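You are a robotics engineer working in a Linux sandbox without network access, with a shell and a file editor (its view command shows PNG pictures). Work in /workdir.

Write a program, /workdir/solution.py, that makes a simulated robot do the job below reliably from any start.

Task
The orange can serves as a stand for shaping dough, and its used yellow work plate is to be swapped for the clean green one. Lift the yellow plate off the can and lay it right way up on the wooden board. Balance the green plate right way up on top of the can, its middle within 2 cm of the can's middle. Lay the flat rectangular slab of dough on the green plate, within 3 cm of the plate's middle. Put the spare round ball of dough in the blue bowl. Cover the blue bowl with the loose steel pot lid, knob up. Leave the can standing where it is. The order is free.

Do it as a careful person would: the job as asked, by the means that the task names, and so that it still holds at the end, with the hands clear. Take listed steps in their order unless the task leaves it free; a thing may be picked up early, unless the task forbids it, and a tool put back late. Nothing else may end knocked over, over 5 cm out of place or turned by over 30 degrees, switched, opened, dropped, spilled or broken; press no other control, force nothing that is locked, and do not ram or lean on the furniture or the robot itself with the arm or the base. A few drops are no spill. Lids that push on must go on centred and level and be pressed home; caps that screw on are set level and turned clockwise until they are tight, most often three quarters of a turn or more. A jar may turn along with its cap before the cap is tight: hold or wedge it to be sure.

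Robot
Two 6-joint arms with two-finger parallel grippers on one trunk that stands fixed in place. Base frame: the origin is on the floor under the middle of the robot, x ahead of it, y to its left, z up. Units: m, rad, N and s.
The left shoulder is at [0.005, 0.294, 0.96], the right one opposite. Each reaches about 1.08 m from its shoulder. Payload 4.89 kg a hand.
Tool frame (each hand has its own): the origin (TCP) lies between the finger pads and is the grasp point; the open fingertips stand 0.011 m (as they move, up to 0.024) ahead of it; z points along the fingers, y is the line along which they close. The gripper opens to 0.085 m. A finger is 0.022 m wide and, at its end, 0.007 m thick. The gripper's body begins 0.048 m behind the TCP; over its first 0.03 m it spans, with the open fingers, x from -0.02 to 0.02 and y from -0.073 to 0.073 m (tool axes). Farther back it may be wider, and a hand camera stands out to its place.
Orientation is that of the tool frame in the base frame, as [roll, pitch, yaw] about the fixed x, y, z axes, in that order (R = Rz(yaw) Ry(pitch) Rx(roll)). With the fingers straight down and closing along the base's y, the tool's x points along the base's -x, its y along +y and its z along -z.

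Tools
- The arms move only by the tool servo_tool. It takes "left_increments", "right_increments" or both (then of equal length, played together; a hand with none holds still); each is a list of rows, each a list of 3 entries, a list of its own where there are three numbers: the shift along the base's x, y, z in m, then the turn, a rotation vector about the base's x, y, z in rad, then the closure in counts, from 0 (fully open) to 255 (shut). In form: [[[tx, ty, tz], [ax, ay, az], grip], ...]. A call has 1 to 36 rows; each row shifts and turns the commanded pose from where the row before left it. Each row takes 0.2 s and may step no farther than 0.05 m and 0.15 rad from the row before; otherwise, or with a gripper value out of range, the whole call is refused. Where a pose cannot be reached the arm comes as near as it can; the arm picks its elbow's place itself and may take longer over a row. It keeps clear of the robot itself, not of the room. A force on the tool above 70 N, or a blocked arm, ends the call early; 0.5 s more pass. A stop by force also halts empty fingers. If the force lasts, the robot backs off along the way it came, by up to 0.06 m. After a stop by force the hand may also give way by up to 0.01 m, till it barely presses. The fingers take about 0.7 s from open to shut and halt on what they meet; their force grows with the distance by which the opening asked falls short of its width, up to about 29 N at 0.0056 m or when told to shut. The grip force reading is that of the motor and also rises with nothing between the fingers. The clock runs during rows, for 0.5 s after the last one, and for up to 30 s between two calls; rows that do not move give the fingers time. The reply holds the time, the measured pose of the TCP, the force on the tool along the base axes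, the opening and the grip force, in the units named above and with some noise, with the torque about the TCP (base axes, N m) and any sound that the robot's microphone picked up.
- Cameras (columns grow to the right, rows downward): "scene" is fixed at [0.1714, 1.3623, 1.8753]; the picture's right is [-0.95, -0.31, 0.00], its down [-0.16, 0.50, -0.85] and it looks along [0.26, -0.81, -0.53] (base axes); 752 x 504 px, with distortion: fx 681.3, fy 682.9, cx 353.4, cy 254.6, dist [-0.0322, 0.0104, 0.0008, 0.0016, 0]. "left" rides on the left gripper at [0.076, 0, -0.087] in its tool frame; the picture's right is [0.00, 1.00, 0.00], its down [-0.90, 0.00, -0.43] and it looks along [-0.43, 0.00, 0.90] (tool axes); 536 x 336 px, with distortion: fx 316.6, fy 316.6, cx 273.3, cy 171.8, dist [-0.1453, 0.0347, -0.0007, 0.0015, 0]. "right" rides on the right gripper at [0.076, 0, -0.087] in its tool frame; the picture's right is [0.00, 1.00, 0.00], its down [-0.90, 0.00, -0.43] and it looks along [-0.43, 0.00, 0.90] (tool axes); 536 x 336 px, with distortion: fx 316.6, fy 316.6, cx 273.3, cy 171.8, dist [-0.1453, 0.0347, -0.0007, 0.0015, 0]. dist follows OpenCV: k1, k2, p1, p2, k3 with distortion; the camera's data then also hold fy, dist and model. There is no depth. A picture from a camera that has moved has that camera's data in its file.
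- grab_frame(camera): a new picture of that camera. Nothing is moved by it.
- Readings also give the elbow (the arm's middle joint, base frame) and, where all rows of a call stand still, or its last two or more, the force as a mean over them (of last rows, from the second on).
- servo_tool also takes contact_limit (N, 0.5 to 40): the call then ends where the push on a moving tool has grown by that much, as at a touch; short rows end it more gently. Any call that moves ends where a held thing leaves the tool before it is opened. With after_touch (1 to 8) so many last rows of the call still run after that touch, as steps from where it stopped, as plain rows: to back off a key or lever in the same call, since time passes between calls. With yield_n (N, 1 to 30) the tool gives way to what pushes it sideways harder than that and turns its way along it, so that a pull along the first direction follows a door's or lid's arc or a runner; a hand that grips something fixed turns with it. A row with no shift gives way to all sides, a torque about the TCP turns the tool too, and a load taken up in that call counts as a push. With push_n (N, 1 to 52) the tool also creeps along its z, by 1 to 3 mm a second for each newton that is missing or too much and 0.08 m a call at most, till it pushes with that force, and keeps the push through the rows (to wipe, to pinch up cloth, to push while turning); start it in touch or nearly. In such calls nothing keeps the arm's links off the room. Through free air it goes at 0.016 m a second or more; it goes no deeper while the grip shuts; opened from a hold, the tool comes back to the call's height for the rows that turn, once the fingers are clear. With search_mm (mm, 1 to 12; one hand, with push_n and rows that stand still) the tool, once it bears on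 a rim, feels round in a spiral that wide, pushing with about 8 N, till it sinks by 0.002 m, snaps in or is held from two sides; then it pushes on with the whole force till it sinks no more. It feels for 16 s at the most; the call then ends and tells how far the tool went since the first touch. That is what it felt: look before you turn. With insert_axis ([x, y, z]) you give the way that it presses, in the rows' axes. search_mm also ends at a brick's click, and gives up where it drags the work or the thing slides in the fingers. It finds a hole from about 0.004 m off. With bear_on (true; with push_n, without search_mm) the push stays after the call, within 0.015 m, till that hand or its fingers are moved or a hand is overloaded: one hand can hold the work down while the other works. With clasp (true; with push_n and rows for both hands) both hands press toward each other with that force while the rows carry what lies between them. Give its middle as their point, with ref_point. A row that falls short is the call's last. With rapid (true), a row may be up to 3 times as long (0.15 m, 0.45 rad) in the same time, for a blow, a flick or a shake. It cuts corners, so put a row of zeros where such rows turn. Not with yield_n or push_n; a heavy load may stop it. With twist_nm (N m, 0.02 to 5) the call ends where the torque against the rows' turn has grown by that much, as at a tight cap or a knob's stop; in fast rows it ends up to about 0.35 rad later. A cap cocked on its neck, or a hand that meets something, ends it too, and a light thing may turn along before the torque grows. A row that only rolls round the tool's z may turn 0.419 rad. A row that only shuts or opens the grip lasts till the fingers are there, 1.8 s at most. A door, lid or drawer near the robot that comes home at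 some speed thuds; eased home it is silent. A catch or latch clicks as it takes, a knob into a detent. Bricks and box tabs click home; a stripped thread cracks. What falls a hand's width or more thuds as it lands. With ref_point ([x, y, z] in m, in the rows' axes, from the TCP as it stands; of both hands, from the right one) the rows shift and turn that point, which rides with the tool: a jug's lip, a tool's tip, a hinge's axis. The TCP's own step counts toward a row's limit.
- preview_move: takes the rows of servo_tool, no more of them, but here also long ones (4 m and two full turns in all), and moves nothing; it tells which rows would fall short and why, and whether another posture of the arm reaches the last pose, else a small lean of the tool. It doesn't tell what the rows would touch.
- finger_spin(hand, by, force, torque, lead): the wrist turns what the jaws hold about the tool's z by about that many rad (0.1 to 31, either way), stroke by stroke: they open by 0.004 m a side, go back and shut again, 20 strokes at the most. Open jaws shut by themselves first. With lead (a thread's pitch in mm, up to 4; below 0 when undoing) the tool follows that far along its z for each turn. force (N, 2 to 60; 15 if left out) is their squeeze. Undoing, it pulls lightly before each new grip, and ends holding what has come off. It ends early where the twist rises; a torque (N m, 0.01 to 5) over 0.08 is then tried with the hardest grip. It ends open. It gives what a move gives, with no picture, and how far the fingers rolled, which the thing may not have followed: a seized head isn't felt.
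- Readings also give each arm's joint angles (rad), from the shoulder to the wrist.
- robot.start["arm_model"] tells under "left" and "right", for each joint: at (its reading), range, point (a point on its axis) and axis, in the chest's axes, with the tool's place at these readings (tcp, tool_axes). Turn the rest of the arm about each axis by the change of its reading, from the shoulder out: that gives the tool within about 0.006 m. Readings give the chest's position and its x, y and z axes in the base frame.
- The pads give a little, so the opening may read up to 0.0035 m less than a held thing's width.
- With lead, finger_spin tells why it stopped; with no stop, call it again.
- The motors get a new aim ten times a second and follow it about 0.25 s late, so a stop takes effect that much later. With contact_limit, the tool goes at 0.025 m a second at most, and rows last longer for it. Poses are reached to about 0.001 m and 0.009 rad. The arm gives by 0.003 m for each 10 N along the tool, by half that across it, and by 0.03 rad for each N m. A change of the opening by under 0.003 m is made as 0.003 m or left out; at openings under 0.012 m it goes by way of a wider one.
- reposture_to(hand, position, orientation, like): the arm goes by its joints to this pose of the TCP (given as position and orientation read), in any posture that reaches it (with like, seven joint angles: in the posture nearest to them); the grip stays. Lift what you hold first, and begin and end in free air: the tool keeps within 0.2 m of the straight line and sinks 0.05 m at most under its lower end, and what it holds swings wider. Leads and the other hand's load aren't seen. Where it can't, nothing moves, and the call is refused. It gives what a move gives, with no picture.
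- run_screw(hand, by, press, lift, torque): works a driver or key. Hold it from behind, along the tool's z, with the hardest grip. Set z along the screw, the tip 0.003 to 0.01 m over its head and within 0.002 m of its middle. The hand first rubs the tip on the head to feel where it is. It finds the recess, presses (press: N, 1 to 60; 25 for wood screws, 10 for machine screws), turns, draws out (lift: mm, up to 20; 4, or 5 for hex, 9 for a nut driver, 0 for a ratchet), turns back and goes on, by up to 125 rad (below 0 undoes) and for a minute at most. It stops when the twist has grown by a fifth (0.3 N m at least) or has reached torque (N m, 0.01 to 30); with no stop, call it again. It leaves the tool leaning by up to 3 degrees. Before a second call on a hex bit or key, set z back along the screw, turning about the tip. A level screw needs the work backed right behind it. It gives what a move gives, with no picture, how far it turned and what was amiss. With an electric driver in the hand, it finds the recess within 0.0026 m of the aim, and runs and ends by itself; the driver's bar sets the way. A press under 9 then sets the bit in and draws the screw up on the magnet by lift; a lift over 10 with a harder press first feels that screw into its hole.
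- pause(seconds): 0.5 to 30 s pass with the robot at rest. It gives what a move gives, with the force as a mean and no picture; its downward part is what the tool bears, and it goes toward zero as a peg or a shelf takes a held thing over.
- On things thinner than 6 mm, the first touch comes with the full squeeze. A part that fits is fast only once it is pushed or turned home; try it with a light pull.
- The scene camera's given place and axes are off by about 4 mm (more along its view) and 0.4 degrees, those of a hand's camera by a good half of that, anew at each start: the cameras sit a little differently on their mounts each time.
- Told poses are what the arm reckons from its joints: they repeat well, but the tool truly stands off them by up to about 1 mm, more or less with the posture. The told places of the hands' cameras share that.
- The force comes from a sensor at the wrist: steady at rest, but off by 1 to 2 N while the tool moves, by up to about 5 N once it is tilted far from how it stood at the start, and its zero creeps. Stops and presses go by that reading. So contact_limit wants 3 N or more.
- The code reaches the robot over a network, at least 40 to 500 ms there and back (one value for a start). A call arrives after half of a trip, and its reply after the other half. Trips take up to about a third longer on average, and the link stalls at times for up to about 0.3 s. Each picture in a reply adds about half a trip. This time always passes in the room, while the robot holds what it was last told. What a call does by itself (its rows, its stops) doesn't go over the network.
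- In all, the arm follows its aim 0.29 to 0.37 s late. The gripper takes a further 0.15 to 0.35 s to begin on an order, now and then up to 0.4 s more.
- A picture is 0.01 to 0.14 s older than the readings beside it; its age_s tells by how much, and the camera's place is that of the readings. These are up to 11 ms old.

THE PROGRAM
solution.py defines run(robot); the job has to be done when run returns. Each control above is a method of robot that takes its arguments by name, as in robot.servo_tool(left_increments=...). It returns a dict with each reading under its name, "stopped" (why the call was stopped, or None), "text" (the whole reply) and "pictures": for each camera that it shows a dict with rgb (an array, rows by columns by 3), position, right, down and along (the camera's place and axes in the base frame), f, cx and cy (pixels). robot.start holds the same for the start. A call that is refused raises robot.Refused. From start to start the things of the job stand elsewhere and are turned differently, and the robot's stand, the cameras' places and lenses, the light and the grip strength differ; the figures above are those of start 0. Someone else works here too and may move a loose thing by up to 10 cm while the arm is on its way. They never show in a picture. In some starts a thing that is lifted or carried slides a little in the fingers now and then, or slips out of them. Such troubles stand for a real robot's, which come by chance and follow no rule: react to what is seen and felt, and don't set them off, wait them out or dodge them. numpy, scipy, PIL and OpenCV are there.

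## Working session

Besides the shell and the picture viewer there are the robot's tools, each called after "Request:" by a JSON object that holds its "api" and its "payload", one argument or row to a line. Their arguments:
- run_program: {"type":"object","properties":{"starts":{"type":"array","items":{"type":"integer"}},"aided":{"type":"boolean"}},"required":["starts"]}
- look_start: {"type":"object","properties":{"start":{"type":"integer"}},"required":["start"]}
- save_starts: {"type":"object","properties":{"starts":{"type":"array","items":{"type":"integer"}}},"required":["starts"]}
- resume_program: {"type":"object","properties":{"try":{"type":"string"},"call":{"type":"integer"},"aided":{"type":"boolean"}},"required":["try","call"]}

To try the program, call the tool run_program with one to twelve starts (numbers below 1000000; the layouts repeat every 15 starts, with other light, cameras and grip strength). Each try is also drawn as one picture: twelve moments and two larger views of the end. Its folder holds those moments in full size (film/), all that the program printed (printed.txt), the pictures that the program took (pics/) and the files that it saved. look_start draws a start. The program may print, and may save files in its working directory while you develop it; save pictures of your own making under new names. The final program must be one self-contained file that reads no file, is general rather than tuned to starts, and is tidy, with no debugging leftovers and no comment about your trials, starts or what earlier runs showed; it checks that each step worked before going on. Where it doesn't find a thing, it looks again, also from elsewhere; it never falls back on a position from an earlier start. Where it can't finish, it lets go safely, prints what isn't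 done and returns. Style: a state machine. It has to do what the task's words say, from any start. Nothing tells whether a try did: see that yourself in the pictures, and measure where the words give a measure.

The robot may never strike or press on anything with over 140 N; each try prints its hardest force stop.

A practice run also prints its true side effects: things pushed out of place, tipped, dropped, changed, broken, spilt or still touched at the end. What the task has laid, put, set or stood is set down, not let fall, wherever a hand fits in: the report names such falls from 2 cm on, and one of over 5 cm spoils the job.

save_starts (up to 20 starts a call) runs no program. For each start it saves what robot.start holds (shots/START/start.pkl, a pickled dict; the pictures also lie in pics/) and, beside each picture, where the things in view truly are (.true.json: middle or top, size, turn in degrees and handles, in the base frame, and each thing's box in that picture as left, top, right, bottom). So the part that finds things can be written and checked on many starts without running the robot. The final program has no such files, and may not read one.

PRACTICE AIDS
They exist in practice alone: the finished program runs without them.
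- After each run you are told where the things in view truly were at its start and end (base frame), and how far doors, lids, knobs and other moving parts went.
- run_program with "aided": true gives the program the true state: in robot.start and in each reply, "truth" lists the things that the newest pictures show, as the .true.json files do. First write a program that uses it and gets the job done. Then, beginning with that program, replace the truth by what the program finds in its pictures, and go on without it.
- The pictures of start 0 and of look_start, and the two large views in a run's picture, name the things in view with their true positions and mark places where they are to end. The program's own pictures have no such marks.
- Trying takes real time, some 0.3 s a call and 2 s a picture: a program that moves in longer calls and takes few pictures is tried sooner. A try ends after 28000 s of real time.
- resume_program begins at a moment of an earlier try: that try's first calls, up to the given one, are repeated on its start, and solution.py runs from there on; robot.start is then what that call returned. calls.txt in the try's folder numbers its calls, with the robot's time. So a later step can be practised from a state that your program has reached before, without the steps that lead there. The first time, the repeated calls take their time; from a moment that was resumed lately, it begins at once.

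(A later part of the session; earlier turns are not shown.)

```bash
cd /workdir && cat dev/f_task.py | head -420
```

```text
# ---------------------------------------------------------------- the job

STEPS = {  # thing: (what it ends on, the step in words)
    "yellow": ("board", "lay the yellow plate on the board"),
    "green": ("can", "balance the green plate on the can"),
    "slab": ("green", "lay the slab of dough on the green plate"),
    "ball": ("bowl", "put the ball of dough in the bowl"),
    "lid": ("bowl", "cover the bowl with the lid"),
}
CENTRED = {"yellow": 0.1, "green": 0.014, "slab": 0.023, "ball": 0.045, "lid": 0.014}    # leave room for error
REST_CAMERA = {"left": np.array([0.27, 0.42, 1.30]), "right": np.array([0.24, -0.25, 1.30])}
HOVER = 0.025           # height at which a carried thing waits over its place
MOST_TRIES, MOST_VIEWS, MOST_SETBACKS = 6, 8, 30


def other_hand(hand):
    return HANDS[hand == "left"]


def aimed(camera_at, target, spin=0.0):
    """Tool pose(s) whose camera has the target a little above the picture's middle."""
    line = unit(target - camera_at)
    right = unit(np.cross(UP, line))
    spin = np.asarray(spin, float)[..., None]
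    right = np.cos(spin) * right + np.sin(spin) * np.cross(line, right)
    along = unit(line + 0.16 * np.cross(line, right))
    R = np.stack([right, np.cross(along, right), along], -1) @ CAMERA_AXES
    return camera_at - R @ CAMERA_AT, R


def spots_for(name, support):
    """Places (x, y, z, cost) for the middle of a thing's underside on its support."""
    middle = seat(support, name)
    if name == "yellow":
        return [(*(middle + k * support.R[:, 0]), 0.2 * abs(k)) for k in (0, -0.03, 0.03)]
    if name == "ball":
        shifts = [0 * UP] + [0.012 * heading(a) for a in (0.4, -0.6, -1.6)]
        return [(*(middle + above * UP + shift), 0.6 * above) for above in (0, 0.006) for shift in shifts]
    return [(*middle, 0.0)]


def is_near(a, b, shift, swing):
    return np.linalg.norm(a[0] - b[0]) < shift and Rotation.from_matrix(a[1] @ b[1].T).magnitude() < swing


@dataclass
class Plan:
    name: str
    hand: str
    grasp: Poses
    score: float

    @property
    def waiting(self):
        return way_out(self.name, self.grasp.p, self.grasp.R), self.grasp.R


class Job:
    """The state machine. Each state is a method that returns the next state."""

    def __init__(self, robot):
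        self.refused = robot.Refused
        self.rig = Rig(robot)
        self.eyes = Eyes(self.rig)
        self.things = self.eyes.things
        self.tries = dict.fromkeys(STEPS, 0)
        self.views = dict.fromkeys(SHAPES, 0)
        self.failed = {name: [] for name in STEPS}    # tool orientations with which a grasp did not hold
        self.setbacks = self.refusals = 0
        self.plan = self.missing = self.origin = self.place = None

    def run(self):
        state = self.begin
        while state:
            log('STATE', state.__name__, self.plan and (self.plan.name, self.plan.hand), self.rig.reading['time'])  # DEV
            try:
                state = state()
            except (Setback, self.refused) as setback:
                print(f"Setback in {state.__name__}: {setback}")
                log(f"SETBACK in {state.__name__}: {setback}")  # DEV
                self.setbacks += 1
                state = self.recover if self.setbacks < MOST_SETBACKS + 5 else None
        for name, (_, words) in STEPS.items():
            if not self.is_done(name):
                print(f"Not done: {words}.")

    # ---- what is known

    @property
    def held(self):
        return next(iter(self.eyes.carried.values()), None)

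    def rests_on(self, name, support, within):
        if not (self.eyes.knows(name) and self.eyes.knows(support)):
            return False
        offset = self.things[name].p - seat(self.things[support], name)
        return np.linalg.norm(offset[:2]) < within and abs(offset[2]) < {"ball": 0.025, "slab": 0.012}.get(name, 0.008)

    def is_done(self, name):
        support = STEPS[name][0]
        if name in self.eyes.carried or not self.rests_on(name, support, CENTRED[name]):
            return False
        thing, support = self.things[name], self.things[support]
        if name == "yellow" and np.any(np.abs((thing.p - support.p) @ support.R)[:2] > BOARD[:2] / 2 - 0.06):
            return False
        return name == "ball" or thing.tilt < 0.15

    def is_ready(self, name):
        if not (self.eyes.knows(name) and self.eyes.knows(STEPS[name][0])):
            return False
        if name == "green":
            return not self.rests_on("yellow", "can", 0.1)
        if name == "slab":
            return self.things["green"].tilt < 0.1
        if name == "ball":
            return not any(self.rests_on(cover, "bowl", 0.1) for cover in (*PLATES, "lid"))
        return name == "yellow" or self.is_done("ball")

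    def under(self, thing):
        """The name of what a thing lies on."""
        supports = [other for other in self.eyes.others(thing.name) if self.eyes.bears(other, thing.name, thing.p)
                    and abs(seat(other, thing.name)[2] - thing.p[2]) < 0.012]
        return supports[0].name if supports else "counter"

    def has_hold(self):
        """Whether the newest picture or the fingers tell that the thing is still in the hand."""
        held, hand = self.held, self.eyes.carrier
        if held.name in self.eyes.seen:
            between_pads = lattice(np.array([-0.01, 0, 0.01])[:, None], 0, fingertip(held_width(held)) - np.array([0.002, 0.012]))
            if thing_distance(held, between_pads).min() < 0.004:
                return True
        if held.name in DOUGH:
            return self.rig.squeeze(hand) > 1.2
        return self.rig.width(hand) > 0.5 * held_width(held)

    def rest_pose(self, hand):
        return aimed(REST_CAMERA[hand], self.eyes.room.corner + [0.2, 0.36, 0.02])

    def space(self, hand, things=None, other_at_rest=False):
        other = other_hand(hand)
        hull = self.rig.arms[other].hull(*self.rest_pose(other), FULL_OPEN) if other_at_rest else self.rig.hull(other)
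        return Space(self.rig.arms[hand], self.eyes.room, (things or self.things).values(), hull)

    # ---- planning

    def rated_placements(self, space, held, things):
        support = things[STEPS[held.name][0]]
        options = placements(held, spots_for(held.name, support))
        return options, rate_placements(space.without(*self.riders(held.name)), held, options, support.name)

    def riders(self, name):
        return [rider for rider in DOUGH if name in PLATES and (rider in self.eyes.carried or self.rests_on(rider, name, 0.08))]

    def plans(self, name, hands, things):
        """Ways to take a thing from which it can also be set down, the best first."""
        found = []
        for hand in hands:
            space = self.space(hand, things, other_at_rest=True)
            options = grasps(things[name])
            scores = rate_grasps(space, things[name], options, self.under(things[name]))
            for R in self.failed[name]:
                scores -= 0.004 * (np.abs(options.R[..., 1] @ R[:, 1]) > 0.9) * (options.R[..., 2] @ R[:, 2] > 0.85)
            placed, best = {}, -np.inf
            for i in np.argsort(-scores)[:150]:
                if scores[i] == -np.inf or scores[i] < best - 0.004:
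                    break
                style = 0 if name == "ball" else options.style[i]
                if style not in placed and len(placed) < 12:
                    held = expected_hold(things[name], options.p[i], options.R[i])
                    placed[style] = self.rated_placements(space, held, things)[1].max()
                score = min(scores[i], placed.get(style, -np.inf)) + 0.2 * scores[i]
                if score > -np.inf:
                    found.append(Plan(name, hand, options[i], score))
                    best = max(best, min(score, scores[i]))
        return sorted(found, key=lambda plan: -plan.score)

    def slab_comes_first(self):
        """Whether the green plate, once on the can, would be in the way of taking the slab."""
        later = dict(self.things, green=Thing("green", seat(self.things["can"], "green"), np.eye(3)))
        afterwards = max((plan.score for plan in self.plans("slab", HANDS, later)), default=-np.inf)
        if afterwards > 0.005:
            return False
        return any(plan.score > afterwards + 0.003 for plan in self.plans("slab", HANDS, self.things))

    def shortlist(self, hand, options, scores, count=6):
        """Indices of a few good poses that differ in the arm's posture, the best and nearest first."""
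        arm = self.rig.arms[hand]
        q = arm.joints(options.p, options.R)[0]
        scores = scores - 0.0015 * np.abs(q - arm.joints(*self.rig.pose(hand))[0]) @ JOINT_EFFORT
        chosen = []
        while len(chosen) < count and scores.max() > -np.inf:
            chosen.append(int(np.argmax(scores)))
            scores = np.where(np.abs(q - q[chosen[-1]]) @ JOINT_EFFORT < 0.4, -np.inf, scores)
        return chosen

    # ---- moving

    def router(self, hand, width=None):
        space = self.space(hand)
        if self.held and hand == self.eyes.carrier:
            return Router(space.without(*self.eyes.carried), self.rig.width(hand), self.held)
        return Router(space, max(self.rig.asked[hand], width or 0))

    def travel(self, hand, pose, width=None):
        """Goes to a pose by a clear way. Returns False, without moving, where there is none."""
        router = self.router(hand, width)
        legs = router.find(self.rig.pose(hand), pose)
        if legs is None:
            log('  no route', hand, np.round(pose[0], 3), router.narrows[:2, 3].round(4))  # DEV
            return False
        if width is not None:
            self.rig.asked[hand] = width
        loaded = router.load is not None
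        p, R = map(np.concatenate, zip(*legs))
        gaps = router.gaps(p, R)
        to_corner = np.concatenate([np.minimum(np.arange(len(leg)), np.arange(len(leg))[::-1]) for leg, _ in legs])
        pace = np.minimum(0.9 * minimum_filter1d(gaps, 9), 0.008 + 0.003 * to_corner).clip(0.008, 0.024 if loaded else 0.034)
        log('  travel', hand, np.round(pose[0], 3), 'legs', [(len(l[0]), round(float(router.gaps(*l).min()), 4)) for l in legs])  # DEV
        halts = np.linspace(0, len(p) - 1, 2 + loaded * (len(p) // 30)).astype(int)
        for first, last in zip(halts, halts[1:]):
            if first:
                self.check_hold(*HANDS)
                if np.any(self.router(hand).gaps(p[first:], R[first:]) < np.minimum(0.5 * gaps[first:] - 0.002, 0.006)):
                    raise Setback("the way ahead is no longer clear")
            part = slice(first, last + 1)
            stopped = self.rig.play(hand, *paced(p[part], R[part], pace[part]))
            if stopped or np.linalg.norm(self.rig.pose(hand)[0] - p[last]) > 0.008:
                raise Setback(stopped or f"the {hand} hand fell short of its goal")
        return True

    def rest(self, hand):
        pose = self.rest_pose(hand)
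        return is_near(self.rig.pose(hand), pose, 0.01, 0.1) or self.travel(hand, pose, FULL_OPEN if self.rig.pose(hand)[0][2] > COUNTER_TOP + 0.25 else None)

    def view(self, hand, name, target):
        """Brings a hand's camera to where it has a free view of a thing's place."""
        around, rise, spin, far, _ = grid(np.radians(np.arange(0, 360, 20)), np.radians([25, 40, 55, 70, 85]),
                                          np.radians(np.arange(0, 360, 45)), [0.26, 0.34])
        offset = far[:, None] * (np.cos(rise)[:, None] * heading(around) + np.sin(rise)[:, None] * UP)
        p, R = aimed(target + offset, target, spin)
        space = self.space(hand)
        gap = space.clearance(p, R, FULL_OPEN)
        line = target + np.linspace(0.1, 0.8, 24)[:, None, None] * offset
        free = np.minimum(space.distance(line, len(offset), ("counter", name)).min(0), 0.04)
        effort = np.abs(space.arm.joints(p, R)[0] - space.arm.joints(*self.rig.pose(hand))[0]) @ JOINT_EFFORT
        score = np.where((gap > 0.02) & (effort > 0.3), 25 * free + (free > 0.003) + 0.6 * rise - 0.2 * effort - 2 * far, -np.inf)
        return any(self.travel(hand, (p[i], R[i])) for i in np.argsort(-score)[:4] if score[i] > -np.inf)

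    def back_out(self, hand, name):
        p, R = self.rig.pose(hand)
        return self.rig.straight(hand, way_out(name, p, R), R, 0.008)

    def hover_over(self, options, scores):
        """Carries the held thing over the best of the placements that it can get to. Returns its index."""
        hand = self.eyes.carrier
        return next((i for i in self.shortlist(hand, options, scores)
                     if self.travel(hand, (options.p[i] + HOVER * UP, options.R[i]))), None)

    def check_hold(self, *cameras):
        self.eyes.look(*cameras)
        log('  hold', self.held.name, self.held.p.round(4), 'tilt %.1f' % np.degrees(self.things[self.held.name].tilt), 'seen', self.held.name in self.eyes.seen, 'w', self.rig.width(self.eyes.carrier), 'ff', self.rig.squeeze(self.eyes.carrier))  # DEV
        if not self.has_hold():
            raise Setback(f"the {self.held.name} has slipped out")
        if self.held.name in DOUGH:
            self.firm_up(self.eyes.carrier, self.held, 2.2)

    def firm_up(self, hand, held, force):
        """Closes on dough by one further step if it bears less than this force, which is far from denting it."""
        if self.rig.squeeze(hand) < force and self.rig.asked[hand] > 0.88 * held_width(held):
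            self.rig.open_to(hand, self.rig.asked[hand] - 0.0035)
            self.rig.pause()
            log('    squeeze', round(self.rig.asked[hand], 4), self.rig.width(hand), self.rig.squeeze(hand))  # DEV

    def close_on_dough(self, hand, held):
        self.rig.open_to(hand, 0.89 * held_width(held))
        self.rig.pause()
        log('    squeeze', round(self.rig.asked[hand], 4), self.rig.width(hand), self.rig.squeeze(hand))  # DEV
        self.firm_up(hand, held, 3.3)
        return self.rig.squeeze(hand) > 2

    def close_on_solid(self, hand, held):
        self.rig.open_to(hand, 0.0)
        for _ in range(2):
            log('    closed', self.rig.width(hand), self.rig.squeeze(hand))  # DEV
            if abs(self.rig.width(hand) - held_width(held)) < (0.003 if held.name in PLATES else 0.006):
                return True
            self.rig.pause()
        return False

    # ---- states

    def begin(self):
        self.eyes.update()
        for hand in HANDS:
            self.rest(hand)
        self.eyes.look(*MOUNTS)
        self.eyes.room = measure_room(self.eyes.pictures)
        log('  room', self.eyes.room)  # DEV
        return self.choose

    def survey(self):
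        for hand in HANDS:
            self.rest(hand)
        self.eyes.look(*MOUNTS)
        return self.choose

    def choose(self):
        """Looks for what is missing, goes on with what is held, or picks the next step that can be done."""
        giving_up = self.setbacks >= MOST_SETBACKS
        waiting = [name for name in STEPS if not self.is_done(name) and self.tries[name] < MOST_TRIES]
        if self.held:
            needed = [STEPS[self.held.name][0]]
        else:
            needed = ["yellow", "board", "can"] if "yellow" in waiting else SHAPES
        self.views.update({name: 0 for name in SHAPES if self.eyes.knows(name)})
        self.missing = next((name for name in needed if not self.eyes.knows(name) and self.views[name] < MOST_VIEWS), None)
        if self.missing and not giving_up:
            return self.seek
        if self.held:
            return self.put_aside if giving_up or self.refusals > 3 or not self.eyes.knows(needed[0]) else self.carry
        ready = [name for name in waiting if self.is_ready(name) and not giving_up]
        if ready[:2] == ["green", "slab"] and self.slab_comes_first():
            ready = ready[1::-1] + ready[2:]
        for name in ready:
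            plans = self.plans(name, HANDS, self.things)
            if plans:
                self.plan = plans[0]
                self.tries[name] += 1
                return self.reach
        return self.finish

    def seek(self):
        """Looks for a thing where it was last and then, view by view, where it could be hidden."""
        name = self.missing
        self.views[name] += 1
        target = self.things[name].p if name in self.things and self.views[name] == 1 else self.eyes.hiding_place(name)
        free = [hand for hand in HANDS if not (self.held and hand == self.eyes.carrier)]
        log('  seek', name, target.round(3))  # DEV
        for hand in sorted(free, key=lambda hand: np.linalg.norm(self.rig.pose(hand)[0] - target)):
            if other_hand(hand) in free:
                self.rest(other_hand(hand))
            if self.view(hand, name, target + 0.01 * UP):
                break
        self.eyes.look(*MOUNTS)
        return self.choose

    def reach(self):
        """Takes a close look, and brings the open fingers before the thing."""
        name, hand = self.plan.name, self.plan.hand
        self.rest(other_hand(hand))
        self.view(hand, name, self.things[name].at(0.03))
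        self.eyes.look(*HANDS)
        for _ in range(4):
            before = self.things.get(name)
            plans = self.plans(name, [hand], self.things) if self.is_ready(name) and not self.is_done(name) else []
            plan = next((plan for plan in plans[:6] if self.travel(hand, plan.waiting, float(plan.grasp.width))), None)
            if plan is None:
                break
            g = plan.grasp; log('  plan', name, hand, 'score %.4f w %.3f' % (plan.score, g.width), 'p', g.p.round(4), 'z', g.R[:, 2].round(2), 'y', g.R[:, 1].round(2))  # DEV
            self.eyes.look(*HANDS)
            if not self.eyes.knows(name):
                break
            thing = self.things[name]
            self.plan = replace(plan, grasp=plan.grasp.following(before, thing))
            rating = rate_grasps(self.space(hand), thing, self.plan.grasp[None], self.under(thing))[0]
            if is_near(self.plan.waiting, plan.waiting, 0.005, 0.1) and rating > -np.inf:
                return self.grasp
        return self.choose

    def grasp(self):
        name, hand, grasp = self.plan.name, self.plan.hand, self.plan.grasp
        self.rig.straight(hand, *self.plan.waiting, 0.005)
        stopped = self.rig.straight(hand, grasp.p, grasp.R, 0.005, contact_limit=5)
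        log('  at grasp err', np.round(self.rig.pose(hand)[0] - grasp.p, 4), stopped)  # DEV
        before = self.things[name]
        self.eyes.look(*HANDS)
        if not self.eyes.knows(name) or not is_near((before.p, before.R), (self.things[name].p, self.things[name].R), 0.006, 0.15):
            raise Setback(f"the {name} has moved")
        held = expected_hold(self.things[name], *self.rig.pose(hand))
        arrived = np.linalg.norm(self.rig.pose(hand)[0] - grasp.p) < 0.004
        if not (arrived and (self.close_on_dough if name in DOUGH else self.close_on_solid)(hand, held)):
            self.failed[name].append(grasp.R)
            raise Setback(f"the fingers did not get a grip on the {name}")
        self.origin, self.refusals = self.things[name], 0
        self.eyes.take_up(hand, held, self.riders(name))
        return self.lift

    def lift(self):
        """Draws the thing clear of its neighbours and raises it, again if it droops onto its support."""
        hand = self.eyes.carrier
        aside = np.vstack([0 * UP, *(far * heading(np.arange(16) * np.pi / 8) for far in (0.005, 0.01))])
        for again in range(3):
            router, (p, R) = self.router(hand), self.rig.pose(hand)
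            frames, below = np.tile(R, (len(aside), 1, 1)), ("counter", self.under(self.origin))
            gaps = np.min([router.space.clearance(p + rise * UP + aside, frames, router.width, router.load, below)
                           for rise in (0.003, 0.01, 0.018)], axis=0)
            best = np.argmax(np.minimum(gaps, 0.008) - 0.2 * np.linalg.norm(aside, axis=1))
            if again and (gaps[best] < LEAST_GAP or router.gaps(p[None], R[None])[0] > 0.005):
                break
            path = p + aside[best] + np.array([0.002, 0.004, 0.008, 0.013, 0.018])[:, None] * UP
            log('  lift', aside[best].round(3), gaps[[0, best]].round(4))  # DEV
            stopped = self.rig.play(hand, path, frames[:len(path)])
            if stopped:
                raise Setback(stopped)
            self.check_hold(*HANDS)
        return self.choose

    def carry(self):
        """Brings the thing over its place, and corrects for how it hangs and for where the place now is."""
        hand, support = self.eyes.carrier, STEPS[self.held.name][0]
        chosen = None
        for _ in range(5):
            options, scores = self.rated_placements(self.router(hand).space, self.held, self.things)
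            if chosen is not None and scores[chosen] > -np.inf:
                self.place = options[chosen]
                log('  place score %.4f' % scores[chosen], 'p', self.place.p.round(4), 'z', self.place.R[:, 2].round(2))  # DEV
                if is_near(self.rig.pose(hand), (self.place.p + HOVER * UP, self.place.R), 0.008, 0.25 if self.held.name in DOUGH else 0.1):
                    return self.set_down
```

```bash
cd /workdir && sed -n 420,510p dev/f_task.py && cat dev/z_dev.py dev/e_rig.py
```

```text
                    return self.set_down
                scores[chosen] += 0.003
            chosen = self.hover_over(options, scores)
            if chosen is None:
                return self.put_aside
            self.check_hold(*HANDS)
            if not self.eyes.knows(support):
                return self.choose
        raise Setback(f"the {self.held.name} does not stay over its place")

    def set_down(self):
        name, hand, place = self.held.name, self.eyes.carrier, self.place
        support = STEPS[name][0]
        self.rig.straight(hand, place.p + HOVER * UP, place.R, 0.005)
        before = self.things[support]
        stopped = self.rig.straight(hand, place.p - 0.008 * UP, place.R, 0.004, contact_limit=5 if name == "lid" else 3)
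        log('  down err', np.round(self.rig.pose(hand)[0] - place.p, 4), 'F', self.rig.reading[hand + '_wrist_force'], 'w', self.rig.width(hand), stopped)  # DEV
        self.check_hold(*HANDS)
        if not self.eyes.knows(support) or flat_distance(before.p, self.things[support].p) > 0.008:
            raise Setback(f"the {support} has moved")
        if self.rig.pose(hand)[0][2] - place.p[2] > 0.009 + 0.002 * self.refusals:
            self.refusals += 1
            raise Setback(f"the {name} met something above its place")
        return self.release

    def put_aside(self):
        """Sets the thing down where it came from or on a free part of the counter, or else right below."""
        hand, held = self.eyes.carrier, self.held
        free = (self.eyes.room.corner + lattice(np.arange(0.1, 0.4, 0.07)[:, None], np.arange(0.12, 0.75, 0.07), 0)).reshape(-1, 3)
        options = placements(held, [(*self.origin.p, 0.0)] + [(*spot, 0.005) for spot in free])
        chosen = None
        if self.setbacks < MOST_SETBACKS + 2:
            chosen = self.hover_over(options, rate_placements(self.router(hand).space, held, options, self.under(self.origin)))
        self.failed[held.name].append(self.plan.grasp.R)
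        p, R = self.rig.pose(hand)
        drop = HOVER if chosen is not None else absolute(held, p, R).p[2] - COUNTER_TOP
        self.rig.straight(hand, p - (drop + 0.008) * UP, R, 0.004, contact_limit=3)
        return self.release

    def release(self):
        name, hand, width = self.held.name, self.eyes.carrier, release_width(self.held)
        self.eyes.let_go()
        self.rig.open_to(hand, width, 0.003 * UP if name in PLATES else 0 * UP)
        stopped = self.back_out(hand, name)
        if stopped:
            raise Setback(stopped)
        self.eyes.look(*HANDS)
        return self.choose

    def recover(self):
        """Goes on with a thing that is still held; else draws the empty hand back and looks afresh."""
        self.rig.pause()
        if self.held:
            hand = self.eyes.carrier
            self.eyes.look(*MOUNTS)
            log('  hold', self.held.name, self.held.p.round(4), 'seen', self.held.name in self.eyes.seen, 'w', self.rig.width(hand), 'ff', self.rig.squeeze(hand))  # DEV
            if self.has_hold():
                return self.lift if self.router(hand).gaps(*(part[None] for part in self.rig.pose(hand)))[0] < 0.003 else self.choose
            self.failed[self.held.name].append(self.plan.grasp.R)
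            self.eyes.let_go()
        if self.plan and self.rig.pose(self.plan.hand)[0][2] < COUNTER_TOP + 0.2:
            hand, name = self.plan.hand, self.plan.name
            self.rig.open_to(hand, max(self.rig.asked[hand], float(self.plan.grasp.width)))
            p, R = self.rig.pose(hand)
            gaps = self.router(hand).gaps(np.array([p, way_out(name, p, R)]), np.array([R, R]))
            if gaps[1] > min(gaps[0], 0.003):
                self.back_out(hand, name)
        return self.survey

    def finish(self):
        """Draws both hands back, and takes up again whatever a last look shows to be undone."""
        done = [name for name in STEPS if self.is_done(name)]
        for hand in HANDS:
            self.rest(hand)
        self.eyes.look(*MOUNTS)
        if all(map(self.is_done, done)):
            return None
        raise Setback("a finished step has come undone")


def run(robot):
    Job(robot).run()


import pickle, time
LOG = open('log.txt', 'w')
def log(*a): print(*a, file=LOG, flush=True)
NAMES={'fruit plate':'yellow','bread plate':'green','peach can':'can','soup bowl':'bowl','pot lid':'lid','wooden board':'board','dough slab':'slab','dough ball':'ball'}
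HEIGHT={'yellow':PLATE_H,'green':PLATE_H,'can':CAN_H,'bowl':BOWL_H,'lid':LID_H,'board':BOARD[2],'slab':SLAB[2],'ball':BALL_H}
DEV=dict(n=0,raw={},job=None,first=1)
def dev_save(rig,cam,pic,truth):
    DEV['n']+=1
    for t in truth or ():
        if t['name'] in NAMES: DEV['raw'][NAMES[t['name']]]=dict(t,at=DEV['n'])
    pic=dict(pic); pic['rgb']=cv2.imencode('.png',np.ascontiguousarray(pic['rgb']))[1]
    e=DEV['job']
    state=e and dict(things={n:(t.p,t.R) for n,t in e.things.items()},doubted=set(e.doubted),carried={n:(t.p,t.R) for n,t in e.carried.items()},carrier=e.carrier,mounts={k:v.copy() for k,v in e.mounts.items()},cov=e.covariance.astype('f8'),room=(e.room.front,e.room.wall))
    pickle.dump(dict(cam=cam,pic=pic,truth=dict(DEV['raw']),reading={k:v for k,v in rig.reading.items() if k not in('pictures','truth','text','arm_model')},state=state),open('shot_%03d.pkl'%DEV['n'],'wb'))
def dev_shot(rig,cam):
    r=rig.robot.grab_frame(camera=cam); dev_save(rig,cam,r['pictures'][cam],r.get('truth')); return r['pictures'][cam]
_update=Eyes.update
def dev_update(self):
    if DEV['job'] is None:
        DEV['job']=self
        for cam,pic in self.rig.reading['pictures'].items(): dev_save(self.rig,cam,pic,self.rig.reading.get('truth'))
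    t0=time.process_time(); _update(self); o='  look %d %s %.1fs'%(DEV['n'],''.join(p.camera[0] for p in self.pictures),time.process_time()-t0)
    for n in SHAPES:
        t=DEV['raw'].get(n); fresh=t and t['at']>=DEV['first']
        if n not in self.things: o+=' %s:--'%n[:3]; continue
        e=t and fresh and '%.0f'%(1e3*np.linalg.norm(self.things[n].at(HEIGHT[n]/2)-t['centre']))
        o+=' %s:%s%s%s'%(n[:3],e or '','?' if n in self.doubted else '+' if n in self.seen else '.','h(%s)'%(t and t['tilt']) if n in self.carried else '')
    log(o); DEV['first']=DEV['n']+1
Eyes.update=dev_update
_run=run
def run(robot):
    _run(robot)
    for n,t in DEV['job'].things.items(): log('END',n,t.at(HEIGHT[n]/2).round(4),'yaw %.0f tilt %.0f'%(np.degrees(t.yaw),np.degrees(t.tilt)))

# ---------------------------------------------------------------- the robot

class Setback(Exception):
    """A step did not go as planned."""


def paced(p, R, pace):
    """One pose a row along a path, easing in and out. `pace` (m a row) is one value or one for each pose."""
    spin = Rotation.from_matrix(R[1:] @ R[:-1].transpose(0, 2, 1)).magnitude()
    length = np.maximum(np.linalg.norm(np.diff(p, axis=0), axis=1), 0.3 * spin) + 1e-9
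    gone = np.cumsum(length)
    pace = np.minimum(np.broadcast_to(pace, len(p))[1:], 0.008 + 0.5 * np.minimum(gone - length, gone[-1] - gone))
    clock = np.concatenate([[0], np.cumsum(length / pace)])
    ticks = np.linspace(0, clock[-1], int(np.ceil(clock[-1])) + 1)[1:]
    points = np.column_stack([np.interp(ticks, clock, p[:, k]) for k in range(3)])
    return points, Slerp(clock, Rotation.from_matrix(R))(ticks).as_matrix()


class Rig:
    """The robot's controls in terms of poses, with its latest readings."""

    def __init__(self, robot):
        self.robot = robot
        self.reading = dict(robot.start)
        chest = np.array(self.reading["chest position"])
        self.arms = {hand: Arm(hand, self.reading["arm_model"][hand], chest) for hand in HANDS}
        self.asked = {hand: self.width(hand) for hand in HANDS}

    def pose(self, hand):
        return (np.array(self.reading[f"{hand}_position"]),
                Rotation.from_euler("xyz", self.reading[f"{hand}_orientation"]).as_matrix())

    def width(self, hand):
        return self.reading[f"{hand}_grip_width"]

    def squeeze(self, hand):
        return self.reading[f"{hand}_finger_force"]

    def hull(self, hand, fingers=False):
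        return self.arms[hand].hull(*self.pose(hand), self.width(hand), fingers)

    def picture(self, camera):
        return dev_shot(self, camera)  # DEV
        return self.robot.grab_frame(camera=camera)["pictures"][camera]

    def pause(self):
        self.reading.update(self.robot.pause(seconds=0.6))

    def play(self, hand, points, frames, **guards):
        """Moves through poses, one row each. Returns why it stopped early, or None."""
        closure = int(np.clip(round(255 * (1 - self.asked[hand] / FULL_OPEN)), 0, 255))
        p, R = self.pose(hand)
        shifts = np.diff(np.vstack([p, points]), axis=0)
        frames = np.concatenate([R[None], frames])
        turns = Rotation.from_matrix(frames[1:] @ frames[:-1].transpose(0, 2, 1)).as_rotvec()
        rows = [[shift.tolist(), spin.tolist(), closure] for shift, spin in zip(shifts, turns)]
        for first in range(0, len(rows), 36):
            reply = self.robot.servo_tool(**{f"{hand}_increments": rows[first:first + 36]}, **guards)
            self.reading.update(reply)
            if reply["stopped"]:
                return reply["stopped"]
        return None

    def straight(self, hand, p, R, pace, **guards):
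        return self.play(hand, *paced(*glide(self.pose(hand), (p, R)), pace), **guards)

    def open_to(self, hand, width, shift=0 * UP):
        """Sets the opening, shifting the tool meanwhile, and waits for the fingers."""
        self.asked[hand] = width
        p, R = self.pose(hand)
        rows = 4 if shift.any() else 1
        return self.play(hand, np.tile(p + shift, (rows, 1)), np.tile(R, (rows, 1, 1)))
```

```bash
cd /workdir && cat dev/a_head.py dev/c_plan.py
```

```text
"""Swap the plate on the can, lay the slab on it, put the ball in the bowl and cover it.

A state machine looks, picks the next unfinished step, plans it against a model of the
room, carries it out with guarded moves and checks the outcome in new pictures.
"""
from dataclasses import dataclass, replace
from functools import reduce
from heapq import heappop, heappush
from itertools import product

import cv2
import numpy as np
from scipy.linalg import block_diag
from scipy.ndimage import map_coordinates, minimum_filter1d
from scipy.spatial.transform import Rotation, Slerp

UP = np.array([0.0, 0.0, 1.0])
HANDS = ("left", "right")

# Sizes of the counter and the things (m).
COUNTER_TOP, UPSTAND_H = 0.90, 0.05
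PLATE_R, PLATE_H, PLATE_FOOT_R = 0.090, 0.023, 0.043
CAN_R, CAN_H = 0.045, 0.115
BOWL_R, BOWL_H, BOWL_FOOT_R = 0.069, 0.061, 0.035
LID_R, LID_H, KNOB_R, KNOB_H = 0.089, 0.045, 0.019, 0.011
BOARD = np.array([0.26, 0.18, 0.016])
SLAB = np.array([0.08, 0.05, 0.018])
BALL_R, BALL_H = 0.028, 0.035
PLATES = ("yellow", "green")
DOUGH = ("slab", "ball")

# The gripper and its camera, in the tool frame.
FULL_OPEN = 0.0853
CAMERA_AT = np.array([0.076, 0.0, -0.087])
CAMERA_AXES = np.array([[0.0, 1.0, 0.0], [-0.9035, 0.0, -0.4286], [-0.4286, 0.0, 0.9035]])


def unit(v):
    v = np.asarray(v, float)
    return v / np.maximum(np.linalg.norm(v, axis=-1, keepdims=True), 1e-12)


def dot(a, b):
    return np.einsum("...i,...i->...", a, b)


def turn(rotvec):
    return Rotation.from_rotvec(rotvec).as_matrix()


def heading(angle):
    """Horizontal unit vector(s) at an angle from the base's x."""
    angle = np.asarray(angle, float)
    return np.stack([np.cos(angle), np.sin(angle), np.zeros_like(angle)], -1)


def tool_frame(closing, pointing):
    """Tool orientation(s) with the fingers along `pointing`, closing along `closing`."""
    z = unit(pointing)
    y = unit(closing - dot(closing, z)[..., None] * z)
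    return np.stack([np.cross(y, z), y, z], -1)


def righting(axis):
    """The smallest rotation that brings an axis upright."""
    swing = np.cross(axis, UP)
    return turn(unit(swing) * np.arctan2(np.linalg.norm(swing), axis[2]))


def flat_distance(a, b):
    return float(np.hypot(a[0] - b[0], a[1] - b[1]))


@dataclass
class Thing:
    """A thing's pose: the middle of its underside and its own axes."""
    name: str
    p: np.ndarray
    R: np.ndarray

    def at(self, height):
        return self.p + height * self.R[:, 2]

    def plus(self, change):
        return Thing(self.name, self.p + change[:3], turn(change[3:]) @ self.R)

    def minus(self, other):
        """The shift and the turn that lead from another pose to this one."""
        return np.concatenate([self.p - other.p, Rotation.from_matrix(self.R @ other.R.T).as_rotvec()])

    @property
    def tilt(self):
        return float(np.arccos(np.clip(self.R[2, 2], -1, 1)))

    @property
    def yaw(self):
        return float(np.arctan2(self.R[1, 0], self.R[0, 0]))


@dataclass
class Room:
    """The x of the counter's front edge and the y of the side wall."""
    front: float
    wall: float

    @property
    def corner(self):
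        return np.array([self.front, self.wall, COUNTER_TOP])

# ---------------------------------------------------------------- grasps, placements, routes

RIM_SLOPE = np.radians(22.5)    # the tool's pitch at which a pinched plate hangs level
RIM_MID = PLATE_H - 0.0012      # height of the middle of the rim's edge
PINCH = 0.014 * UP              # where the pads bear on a held thing, in the tool frame
STANDOFF = 0.05                 # length of the guarded approach
GOOD_GAP = 0.012                # more clearance than this earns nothing
LEAST_GAP = 0.0015


@dataclass
class Poses:
    """A batch of candidate tool poses with their cost (in metres of clearance)."""
    p: np.ndarray
    R: np.ndarray
    cost: np.ndarray
    style: np.ndarray   # candidates of one style hold the thing in the same way
    width: np.ndarray   # opening with which the fingers come or go

    def __getitem__(self, index):
        return Poses(*(field[index] for field in (self.p, self.R, self.cost, self.style, self.width)))

    def following(self, before, after):
        """The same poses relative to a thing that has moved."""
        swing = after.R @ before.R.T
        return replace(self, p=after.p + (self.p - before.p) @ swing.T, R=swing @ self.R)


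def grid(*axes):
    """All combinations of the axes, and an index that ignores the first of them."""
    mesh = [m.ravel() for m in np.meshgrid(*axes, indexing="ij")]
    return *mesh, np.arange(len(mesh[0])) % (len(mesh[0]) // len(axes[0]))


def rim_grasps(plate):
    """Pinches of a plate's rim, along its slope or, near the counter, more steeply."""
    around, steeper, flip, depth, style = grid(np.radians(np.arange(0, 360, 5)), np.radians([0, 5, 10, 15]),
                                               [1, -1], [0.024, 0.021, 0.018])
    inward, normal = heading(around) @ plate.R.T, plate.R[:, 2]
    pitch = (RIM_SLOPE + steeper)[:, None]
    pointing = np.cos(pitch) * inward - np.sin(pitch) * normal
    above = np.sin(pitch) * inward + np.cos(pitch) * normal
    width = np.where(steeper > 0.1, 0.018, 0.026)
    p = (plate.at(RIM_MID) - PLATE_R * inward + (depth - fingertip(0.005))[:, None] * pointing
         + np.where(steeper > 0.1, 0.0045, 0.0005)[:, None] * above)
    cost = 0.04 * steeper + 1.0 * (0.024 - depth)
    return Poses(p, tool_frame(flip[:, None] * above, pointing), cost, style, width)


def leaning_frames(normal, closing, lean, roll):
    """Tool frames that point down the normal, leant about the closing line and rolled along it."""
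    lean, roll = lean[:, None], roll[:, None]
    pointing = -np.cos(lean) * normal + np.sin(lean) * np.cross(closing, normal)
    return tool_frame(closing, np.cos(roll) * pointing + np.sin(roll) * closing)


LEANS = np.radians(np.arange(-60, 61, 7.5))


def slab_grasps(slab):
    """Pinches across the slab's width or, where there is no room for that, its length."""
    half_turn, lengthwise, lean, roll, shift, spare, style = grid(
        [0, np.pi], [0, 1], LEANS, np.radians([-8, -4, 0, 4, 8]), [-1, -0.5, 0, 0.5, 1], [0.011, 0.02])
    closing = heading(half_turn + np.pi / 2 * (1 - lengthwise)) @ slab.R.T
    normal = slab.R[:, 2]
    R = leaning_frames(normal, closing, lean, roll)
    size = np.where(lengthwise, SLAB[0], SLAB[1])
    width = np.minimum(size + spare, FULL_OPEN)
    shift = shift * np.where(lengthwise, 0.006, 0.011)
    height = 0.003 + 0.011 * np.abs(np.sin(lean)) + (size / 2 + 0.008) * np.abs(np.sin(roll))
    contact = slab.p + shift[:, None] * np.cross(closing, normal) + (height + 0.005 * np.cos(lean))[:, None] * normal
    p = contact - (fingertip(size) - 0.005)[:, None] * R[..., 2]
    cost = (0.012 * lengthwise + 0.004 * lean ** 2 + 0.04 * np.abs(roll) + 0.4 * np.abs(shift)
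            + 0.15 * (0.02 - spare))
    return Poses(p, R, cost, style, width)[(lengthwise == 0) | ((roll == 0) & (spare > 0.015))]


def ball_grasps(ball):
    around, lean, roll, style = grid(np.radians(np.arange(0, 360, 10)), LEANS, np.radians([-8, 0, 8]))
    R = leaning_frames(UP, heading(around), lean, roll)
    height = 0.0015 + 0.011 * np.abs(np.sin(lean)) + 0.04 * np.abs(np.sin(roll))
    depth = np.minimum((0.013 - height) / -R[:, 2, 2], 0.013)
    p = ball.p + 0.013 * UP - (fingertip(2 * BALL_R) - depth)[:, None] * R[..., 2]
    return Poses(p, R, 0.01 * lean ** 2 + 0.04 * np.abs(roll), style, np.full(len(p), 0.072))


def knob_grasps(lid):
    around, lean, style = grid(np.radians(np.arange(0, 360, 10)), LEANS[2:-2])
    R = leaning_frames(lid.R[:, 2], heading(around) @ lid.R.T, lean, 0 * lean)
    p = lid.at(LID_H - KNOB_H) - (fingertip(2 * KNOB_R) - 0.0075) * R[..., 2]
    return Poses(p, R, 0.006 * lean ** 2, style, np.full(len(p), 0.055))


def grasps(thing):
    makers = {"slab": slab_grasps, "ball": ball_grasps, "lid": knob_grasps}
    return makers.get(thing.name, rim_grasps)(thing)


def relative(thing, p, R):
    """A thing's pose in the frame of a tool at (p, R)."""
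    return Thing(thing.name, (thing.p - p) @ R, R.T @ thing.R)


def absolute(held, p, R):
    return Thing(held.name, p + R @ held.p, R @ held.R)


def swung(held, rotvec):
    """A held thing after it has turned between the pads."""
    return Thing(held.name, PINCH + turn(rotvec) @ (held.p - PINCH), turn(rotvec) @ held.R)


def expected_hold(thing, p, R):
    """The pose that a thing takes in the tool once the pads have squared it up."""
    held = relative(thing, p, R)
    normal = held.R[:, 2]
    if thing.name in PLATES:
        flip = np.sign(normal[1])
        square = np.array([0, flip * np.cos(RIM_SLOPE), -np.sin(RIM_SLOPE)])
        pivot = held.at(RIM_MID) + PLATE_R * unit(normal[2] * normal - UP)
    else:
        square = unit(normal * [1, 0, 1])
        pivot = held.at(SLAB[2] / 2)
    swing = turn(np.cross(normal, square))
    return Thing(thing.name, pivot * [1, 0, 1] + swing @ (held.p - pivot), swing @ held.R)


def load_spheres(held):
    spheres = thing_spheres(held.name)
    spheres[:, :3] = held.p + spheres[:, :3] @ held.R.T
    return spheres


def held_width(held):
    if held.name == "slab":
        return float(SLAB[np.argmax(np.abs(held.R[1]))])
    return {"ball": 2 * BALL_R - 0.004, "lid": 2 * KNOB_R}.get(held.name, 0.005)


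def release_width(held):
    return min(held_width(held) + {"slab": 0.014, "lid": 0.014, "ball": 0.011}.get(held.name, 0.008), FULL_OPEN)


def placements(held, spots):
    """Tool poses that set the held thing on one of the spots, given as rows (x, y, z, cost)."""
    spots = np.asarray(spots, float)
    around = np.radians(np.arange(0, 360, 7.5))
    if held.name == "ball":
        around, spot, lean, roll, _ = grid(around[::2], range(len(spots)), LEANS[2:-2], np.radians([-24, -12, 0, 12, 24]))
        R = leaning_frames(UP, heading(around), lean, roll)
        p = spots[spot, :3] + (BALL_H / 2 + 0.01 * np.abs(np.sin(roll)))[:, None] * UP - R @ held.at(BALL_H / 2)
        cost = 0.002 * lean ** 2 + 0.01 * np.abs(roll)
    else:
        dips = np.radians([0, 3, 6, 10]) if held.name in PLATES else [0.0]
        around, spot, dip, _ = grid(around, range(len(spots)), dips)
        downward = np.diag([1.0, -1.0, -1.0])
        level = righting(unit(downward @ held.R[:, 2] * [1, held.name != "slab", 1])) @ downward
        hinge = unit(np.cross(UP, level[:, 2]))
        R = turn(around[:, None] * UP) @ turn(dip[:, None] * hinge) @ level
        p = spots[spot, :3] + (PLATE_FOOT_R * np.sin(dip))[:, None] * UP - R @ held.p
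        cost = 0.06 * dip
    return Poses(p, R, cost + spots[spot, 3], spot, np.full(len(p), release_width(held)))


def merit(gap, cost):
    return np.where(gap > LEAST_GAP, np.minimum(gap, GOOD_GAP) + 0.02 * np.minimum(gap, 0.05) - cost, -np.inf)


def way_out(name, p, R):
    """Where the tool waits before it takes a thing, and where it goes after letting go."""
    back = -R[..., 2]
    return p + STANDOFF * (unit(back - 0.05 * UP) if name in PLATES else back)


def rate_grasps(space, thing, options, support):
    score = np.full(len(options.p), -np.inf)
    for width in np.unique(options.width):
        index = np.flatnonzero(options.width == width)
        p, R = options.p[index], options.R[index]
        gap = space.clearance(p, R, width, touch=(thing.name,) if thing.name in PLATES else (thing.name, support))
        for part in (0.5, 1.0):
            live = gap > LEAST_GAP
            waiting = p + part * (way_out(thing.name, p, R) - p)
            gap[live] = np.minimum(gap[live], space.clearance(waiting[live], R[live], width, touch=(thing.name,)))
        if thing.name in PLATES:
            live = gap > LEAST_GAP
            shut = space.clearance(p[live], R[live], 0.005, touch=(thing.name,))
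            gap[live] = np.minimum(gap[live], shut + 0.003)
        score[index] = merit(gap, options.cost[index])
    return score


def rate_placements(space, held, options, support):
    p, R, width = options.p, options.R, float(options.width[0])
    space, load = space.without(held.name), load_spheres(held)
    gap = space.clearance(p, R, width, load, touch=(support, "counter"))
    for at, carried in ((way_out(held.name, p, R), None), (p + 0.03 * UP, load)):
        live = gap > LEAST_GAP
        gap[live] = np.minimum(gap[live], space.clearance(at[live], R[live], width, carried, touch=(support,)))
    return merit(gap, options.cost)


def glide(a, b):
    """Poses on the straight line from a to b, yawing apart from tipping so that a load stays level."""
    swing = b[1] @ a[1].T
    yaw = np.arctan2(swing[1, 0] - swing[0, 1], swing[0, 0] + swing[1, 1])
    rest = Rotation.from_matrix(turn(-yaw * UP) @ swing).as_rotvec()
    steps = max(np.linalg.norm(b[0] - a[0]) / 0.006, (abs(yaw) + np.linalg.norm(rest)) / 0.03)
    t = np.linspace(0, 1, int(steps) + 2)[:, None]
    return a[0] + t * (b[0] - a[0]), turn(t * yaw * UP) @ turn(t * rest) @ a[1]


def sweep(arm, a, b):
    """Poses from a to b with every joint turning evenly."""
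    qa, qb = arm.joints(*a)[0], arm.joints(*b)[0]
    steps = np.max(np.abs(qb - qa) / [0.008, 0.008, 0.012, 0.02, 0.02, 0.03])
    return arm.pose(np.linspace(qa, qb, int(steps) + 2))


JOINT_EFFORT = np.array([1, 1, 1, 0.6, 0.6, 0.3])
MARGIN = 0.018                      # clearance kept on the way wherever there is room for it
SWAY = 0.45                         # how far a load may swing between the pads on the way
CELL, CELL_YAW = 0.01, 0.13         # lattice on which ways out of tight places are sought
MOVES = [(*step, 0) for step in product((-1, 0, 1), repeat=3) if 0 < np.abs(step).sum() < 3] + [(0, 0, 0, 1), (0, 0, 0, -1)]


class Router:
    """Finds a clear way for one arm between two tool poses."""

    def __init__(self, space, width, held=None):
        self.space, self.width, self.load = space, width, held and load_spheres(held)
        self.sway = held and np.vstack([load_spheres(swung(held, [0, angle, 0]))[::2] for angle in (-SWAY, SWAY)])
        self.narrows = np.zeros((0, 4))    # places (x, y, z, gap) at which less than the margin will do
        self.random = np.random.default_rng(0)

    def gaps(self, p, R):
        """The clearance at poses. Where a load would strike only if it swung, the place counts as narrow."""
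        gap = self.space.clearance(p, R, self.width, self.load)
        if self.load is None:
            return gap
        spare = self.space.distance(p[:, None] + self.sway[:, :3] @ R.transpose(0, 2, 1)) - self.sway[:, 3]
        return np.minimum(gap, 0.013 + np.maximum(spare.min(-1), 0))

    def allow(self, poses):
        p, R = map(np.array, zip(*poses))
        self.narrows = np.vstack([self.narrows, np.column_stack([p, self.gaps(p, R)])])

    def leg(self, a, b):
        if self.load is None and np.trace(a[1].T @ b[1]) < 2.9:
            return sweep(self.space.arm, a, b)
        return glide(a, b)

    def clear_count(self, p, R):
        """How many leading poses are smooth in the joints and keep their distance."""
        jumps = np.abs(np.diff(self.space.arm.joints(p, R)[0], axis=0)).max(-1) > 0.2
        count = int(np.argmax(jumps)) + 1 if jumps.any() else len(p)
        for first in range(0, count, 20):
            part = np.arange(first, min(first + 20, count))
            away = np.linalg.norm(p[part, None] - self.narrows[:, :3], axis=-1)
            need = np.min(self.narrows[:, 3] - 0.001 + 0.25 * np.maximum(away - 0.02, 0), axis=1)
            tight = self.gaps(p[part], R[part]) < np.minimum(need, MARGIN)
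            if tight.any():
                return int(part[np.argmax(tight)])
        return count

    def is_clear(self, a, b):
        p, R = self.leg(a, b)
        return self.clear_count(p, R) == len(p)

    def escape(self, pose):
        """The roomiest way from a pose up into open air, by a best-first search over shifts and yaws."""
        def poses(cells):
            cells = np.array(cells)
            return pose[0] + CELL * cells[:, :3], turn(CELL_YAW * cells[:, 3:] * UP) @ pose[1]

        start = (0, 0, 0, 0)
        own_gap = self.gaps(*poses([start]))[0]
        open_air = (COUNTER_TOP + 0.2 - pose[0][2]) / CELL
        came_from, queue = {start: None}, [(0.0, 0.0, own_gap, start)]
        while queue and len(came_from) < 25000:
            batch = [heappop(queue) for _ in range(min(1 + len(came_from) // 100, 20, len(queue)))]
            fresh = {}
            for _, cost, gap, cell in batch:
                if cell[2] >= open_air and gap > MARGIN:
                    trail = [cell]
                    while came_from[trail[-1]]:
                        trail.append(came_from[trail[-1]])
                    return list(zip(*poses(trail[::-1])))
                for move in MOVES:
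                    new = tuple(map(sum, zip(cell, move)))
                    if new not in came_from:
                        came_from[new] = cell
                        fresh[new] = cost, np.linalg.norm(move), gap
            for (cell, (cost, length, before)), gap in zip(fresh.items(), self.gaps(*poses([*fresh, start]))):
                if gap > min(0.003, before):
                    cost += length * (1 + (0.016 / max(gap, 0.003)) ** 3)
                    heappush(queue, (cost + 3 * max(open_air - cell[2], 0), cost, gap, cell))
        return None

    def grow(self, tree, goal):
        """Adds to a tree of routes the clear part of a leg toward a pose. Returns whether it got there."""
        joints = self.space.arm.joints
        q = joints(*map(np.array, zip(*(route[-1] for route in tree))))[0]
        route = tree[int(np.argmin(np.abs(q - joints(*goal)[0]) @ JOINT_EFFORT))]
        p, R = self.leg(route[-1], goal)
        count = self.clear_count(p, R)
        last = count - 1 if count == len(p) else count - 4
        if last > 0:
            tree.append(route + [(p[last], R[last])])
        return count == len(p)

    def cross(self, a, b):
        """Corner poses of a way through open air, found by two random trees that grow till they meet."""
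        trees, ends = ([[a]], [[b]]), (a, b)
        if self.grow(trees[0], b):
            return [a, b]
        for n in range(300):
            own, other, near, far = trees[n % 2], trees[1 - n % 2], ends[n % 2], ends[1 - n % 2]
            t, size = self.random.random(), len(own)
            p = near[0] + t * (far[0] - near[0]) + self.random.normal([-0.04, 0, 0.03], [0.06, 0.06, 0.04])
            yaw = self.random.normal(0, 1.5 * n / 100)
            self.grow(own, (p, turn(yaw * UP) @ (near if t < 0.5 else far)[1]))
            if len(own) > size and self.grow(other, own[-1][-1]):
                log('    rrt', n)  # DEV
                return trees[0][-1] + trees[1][-1][-2::-1]
        return None

    def find(self, a, b):
        """The legs of a way from a to b, each as dense poses, or None."""
        self.allow([a, b])
        route = [a, b]
        if not self.is_clear(a, b):
            out = self.escape(a)
            back = out and self.escape(b)
            middle = back and self.cross(out[-1], back[-1])
            if not middle:
                return None
            self.allow(out + back)
            route = out[:-1] + middle + back[-2::-1]
        legs = []
        while len(route) > 1:
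            skip = next((k for k in range(len(route) - 1, 1, -1) if self.is_clear(route[0], route[k])), 1)
            legs.append(self.leg(route[0], route[skip]))
            route = route[skip:]
        return legs
```

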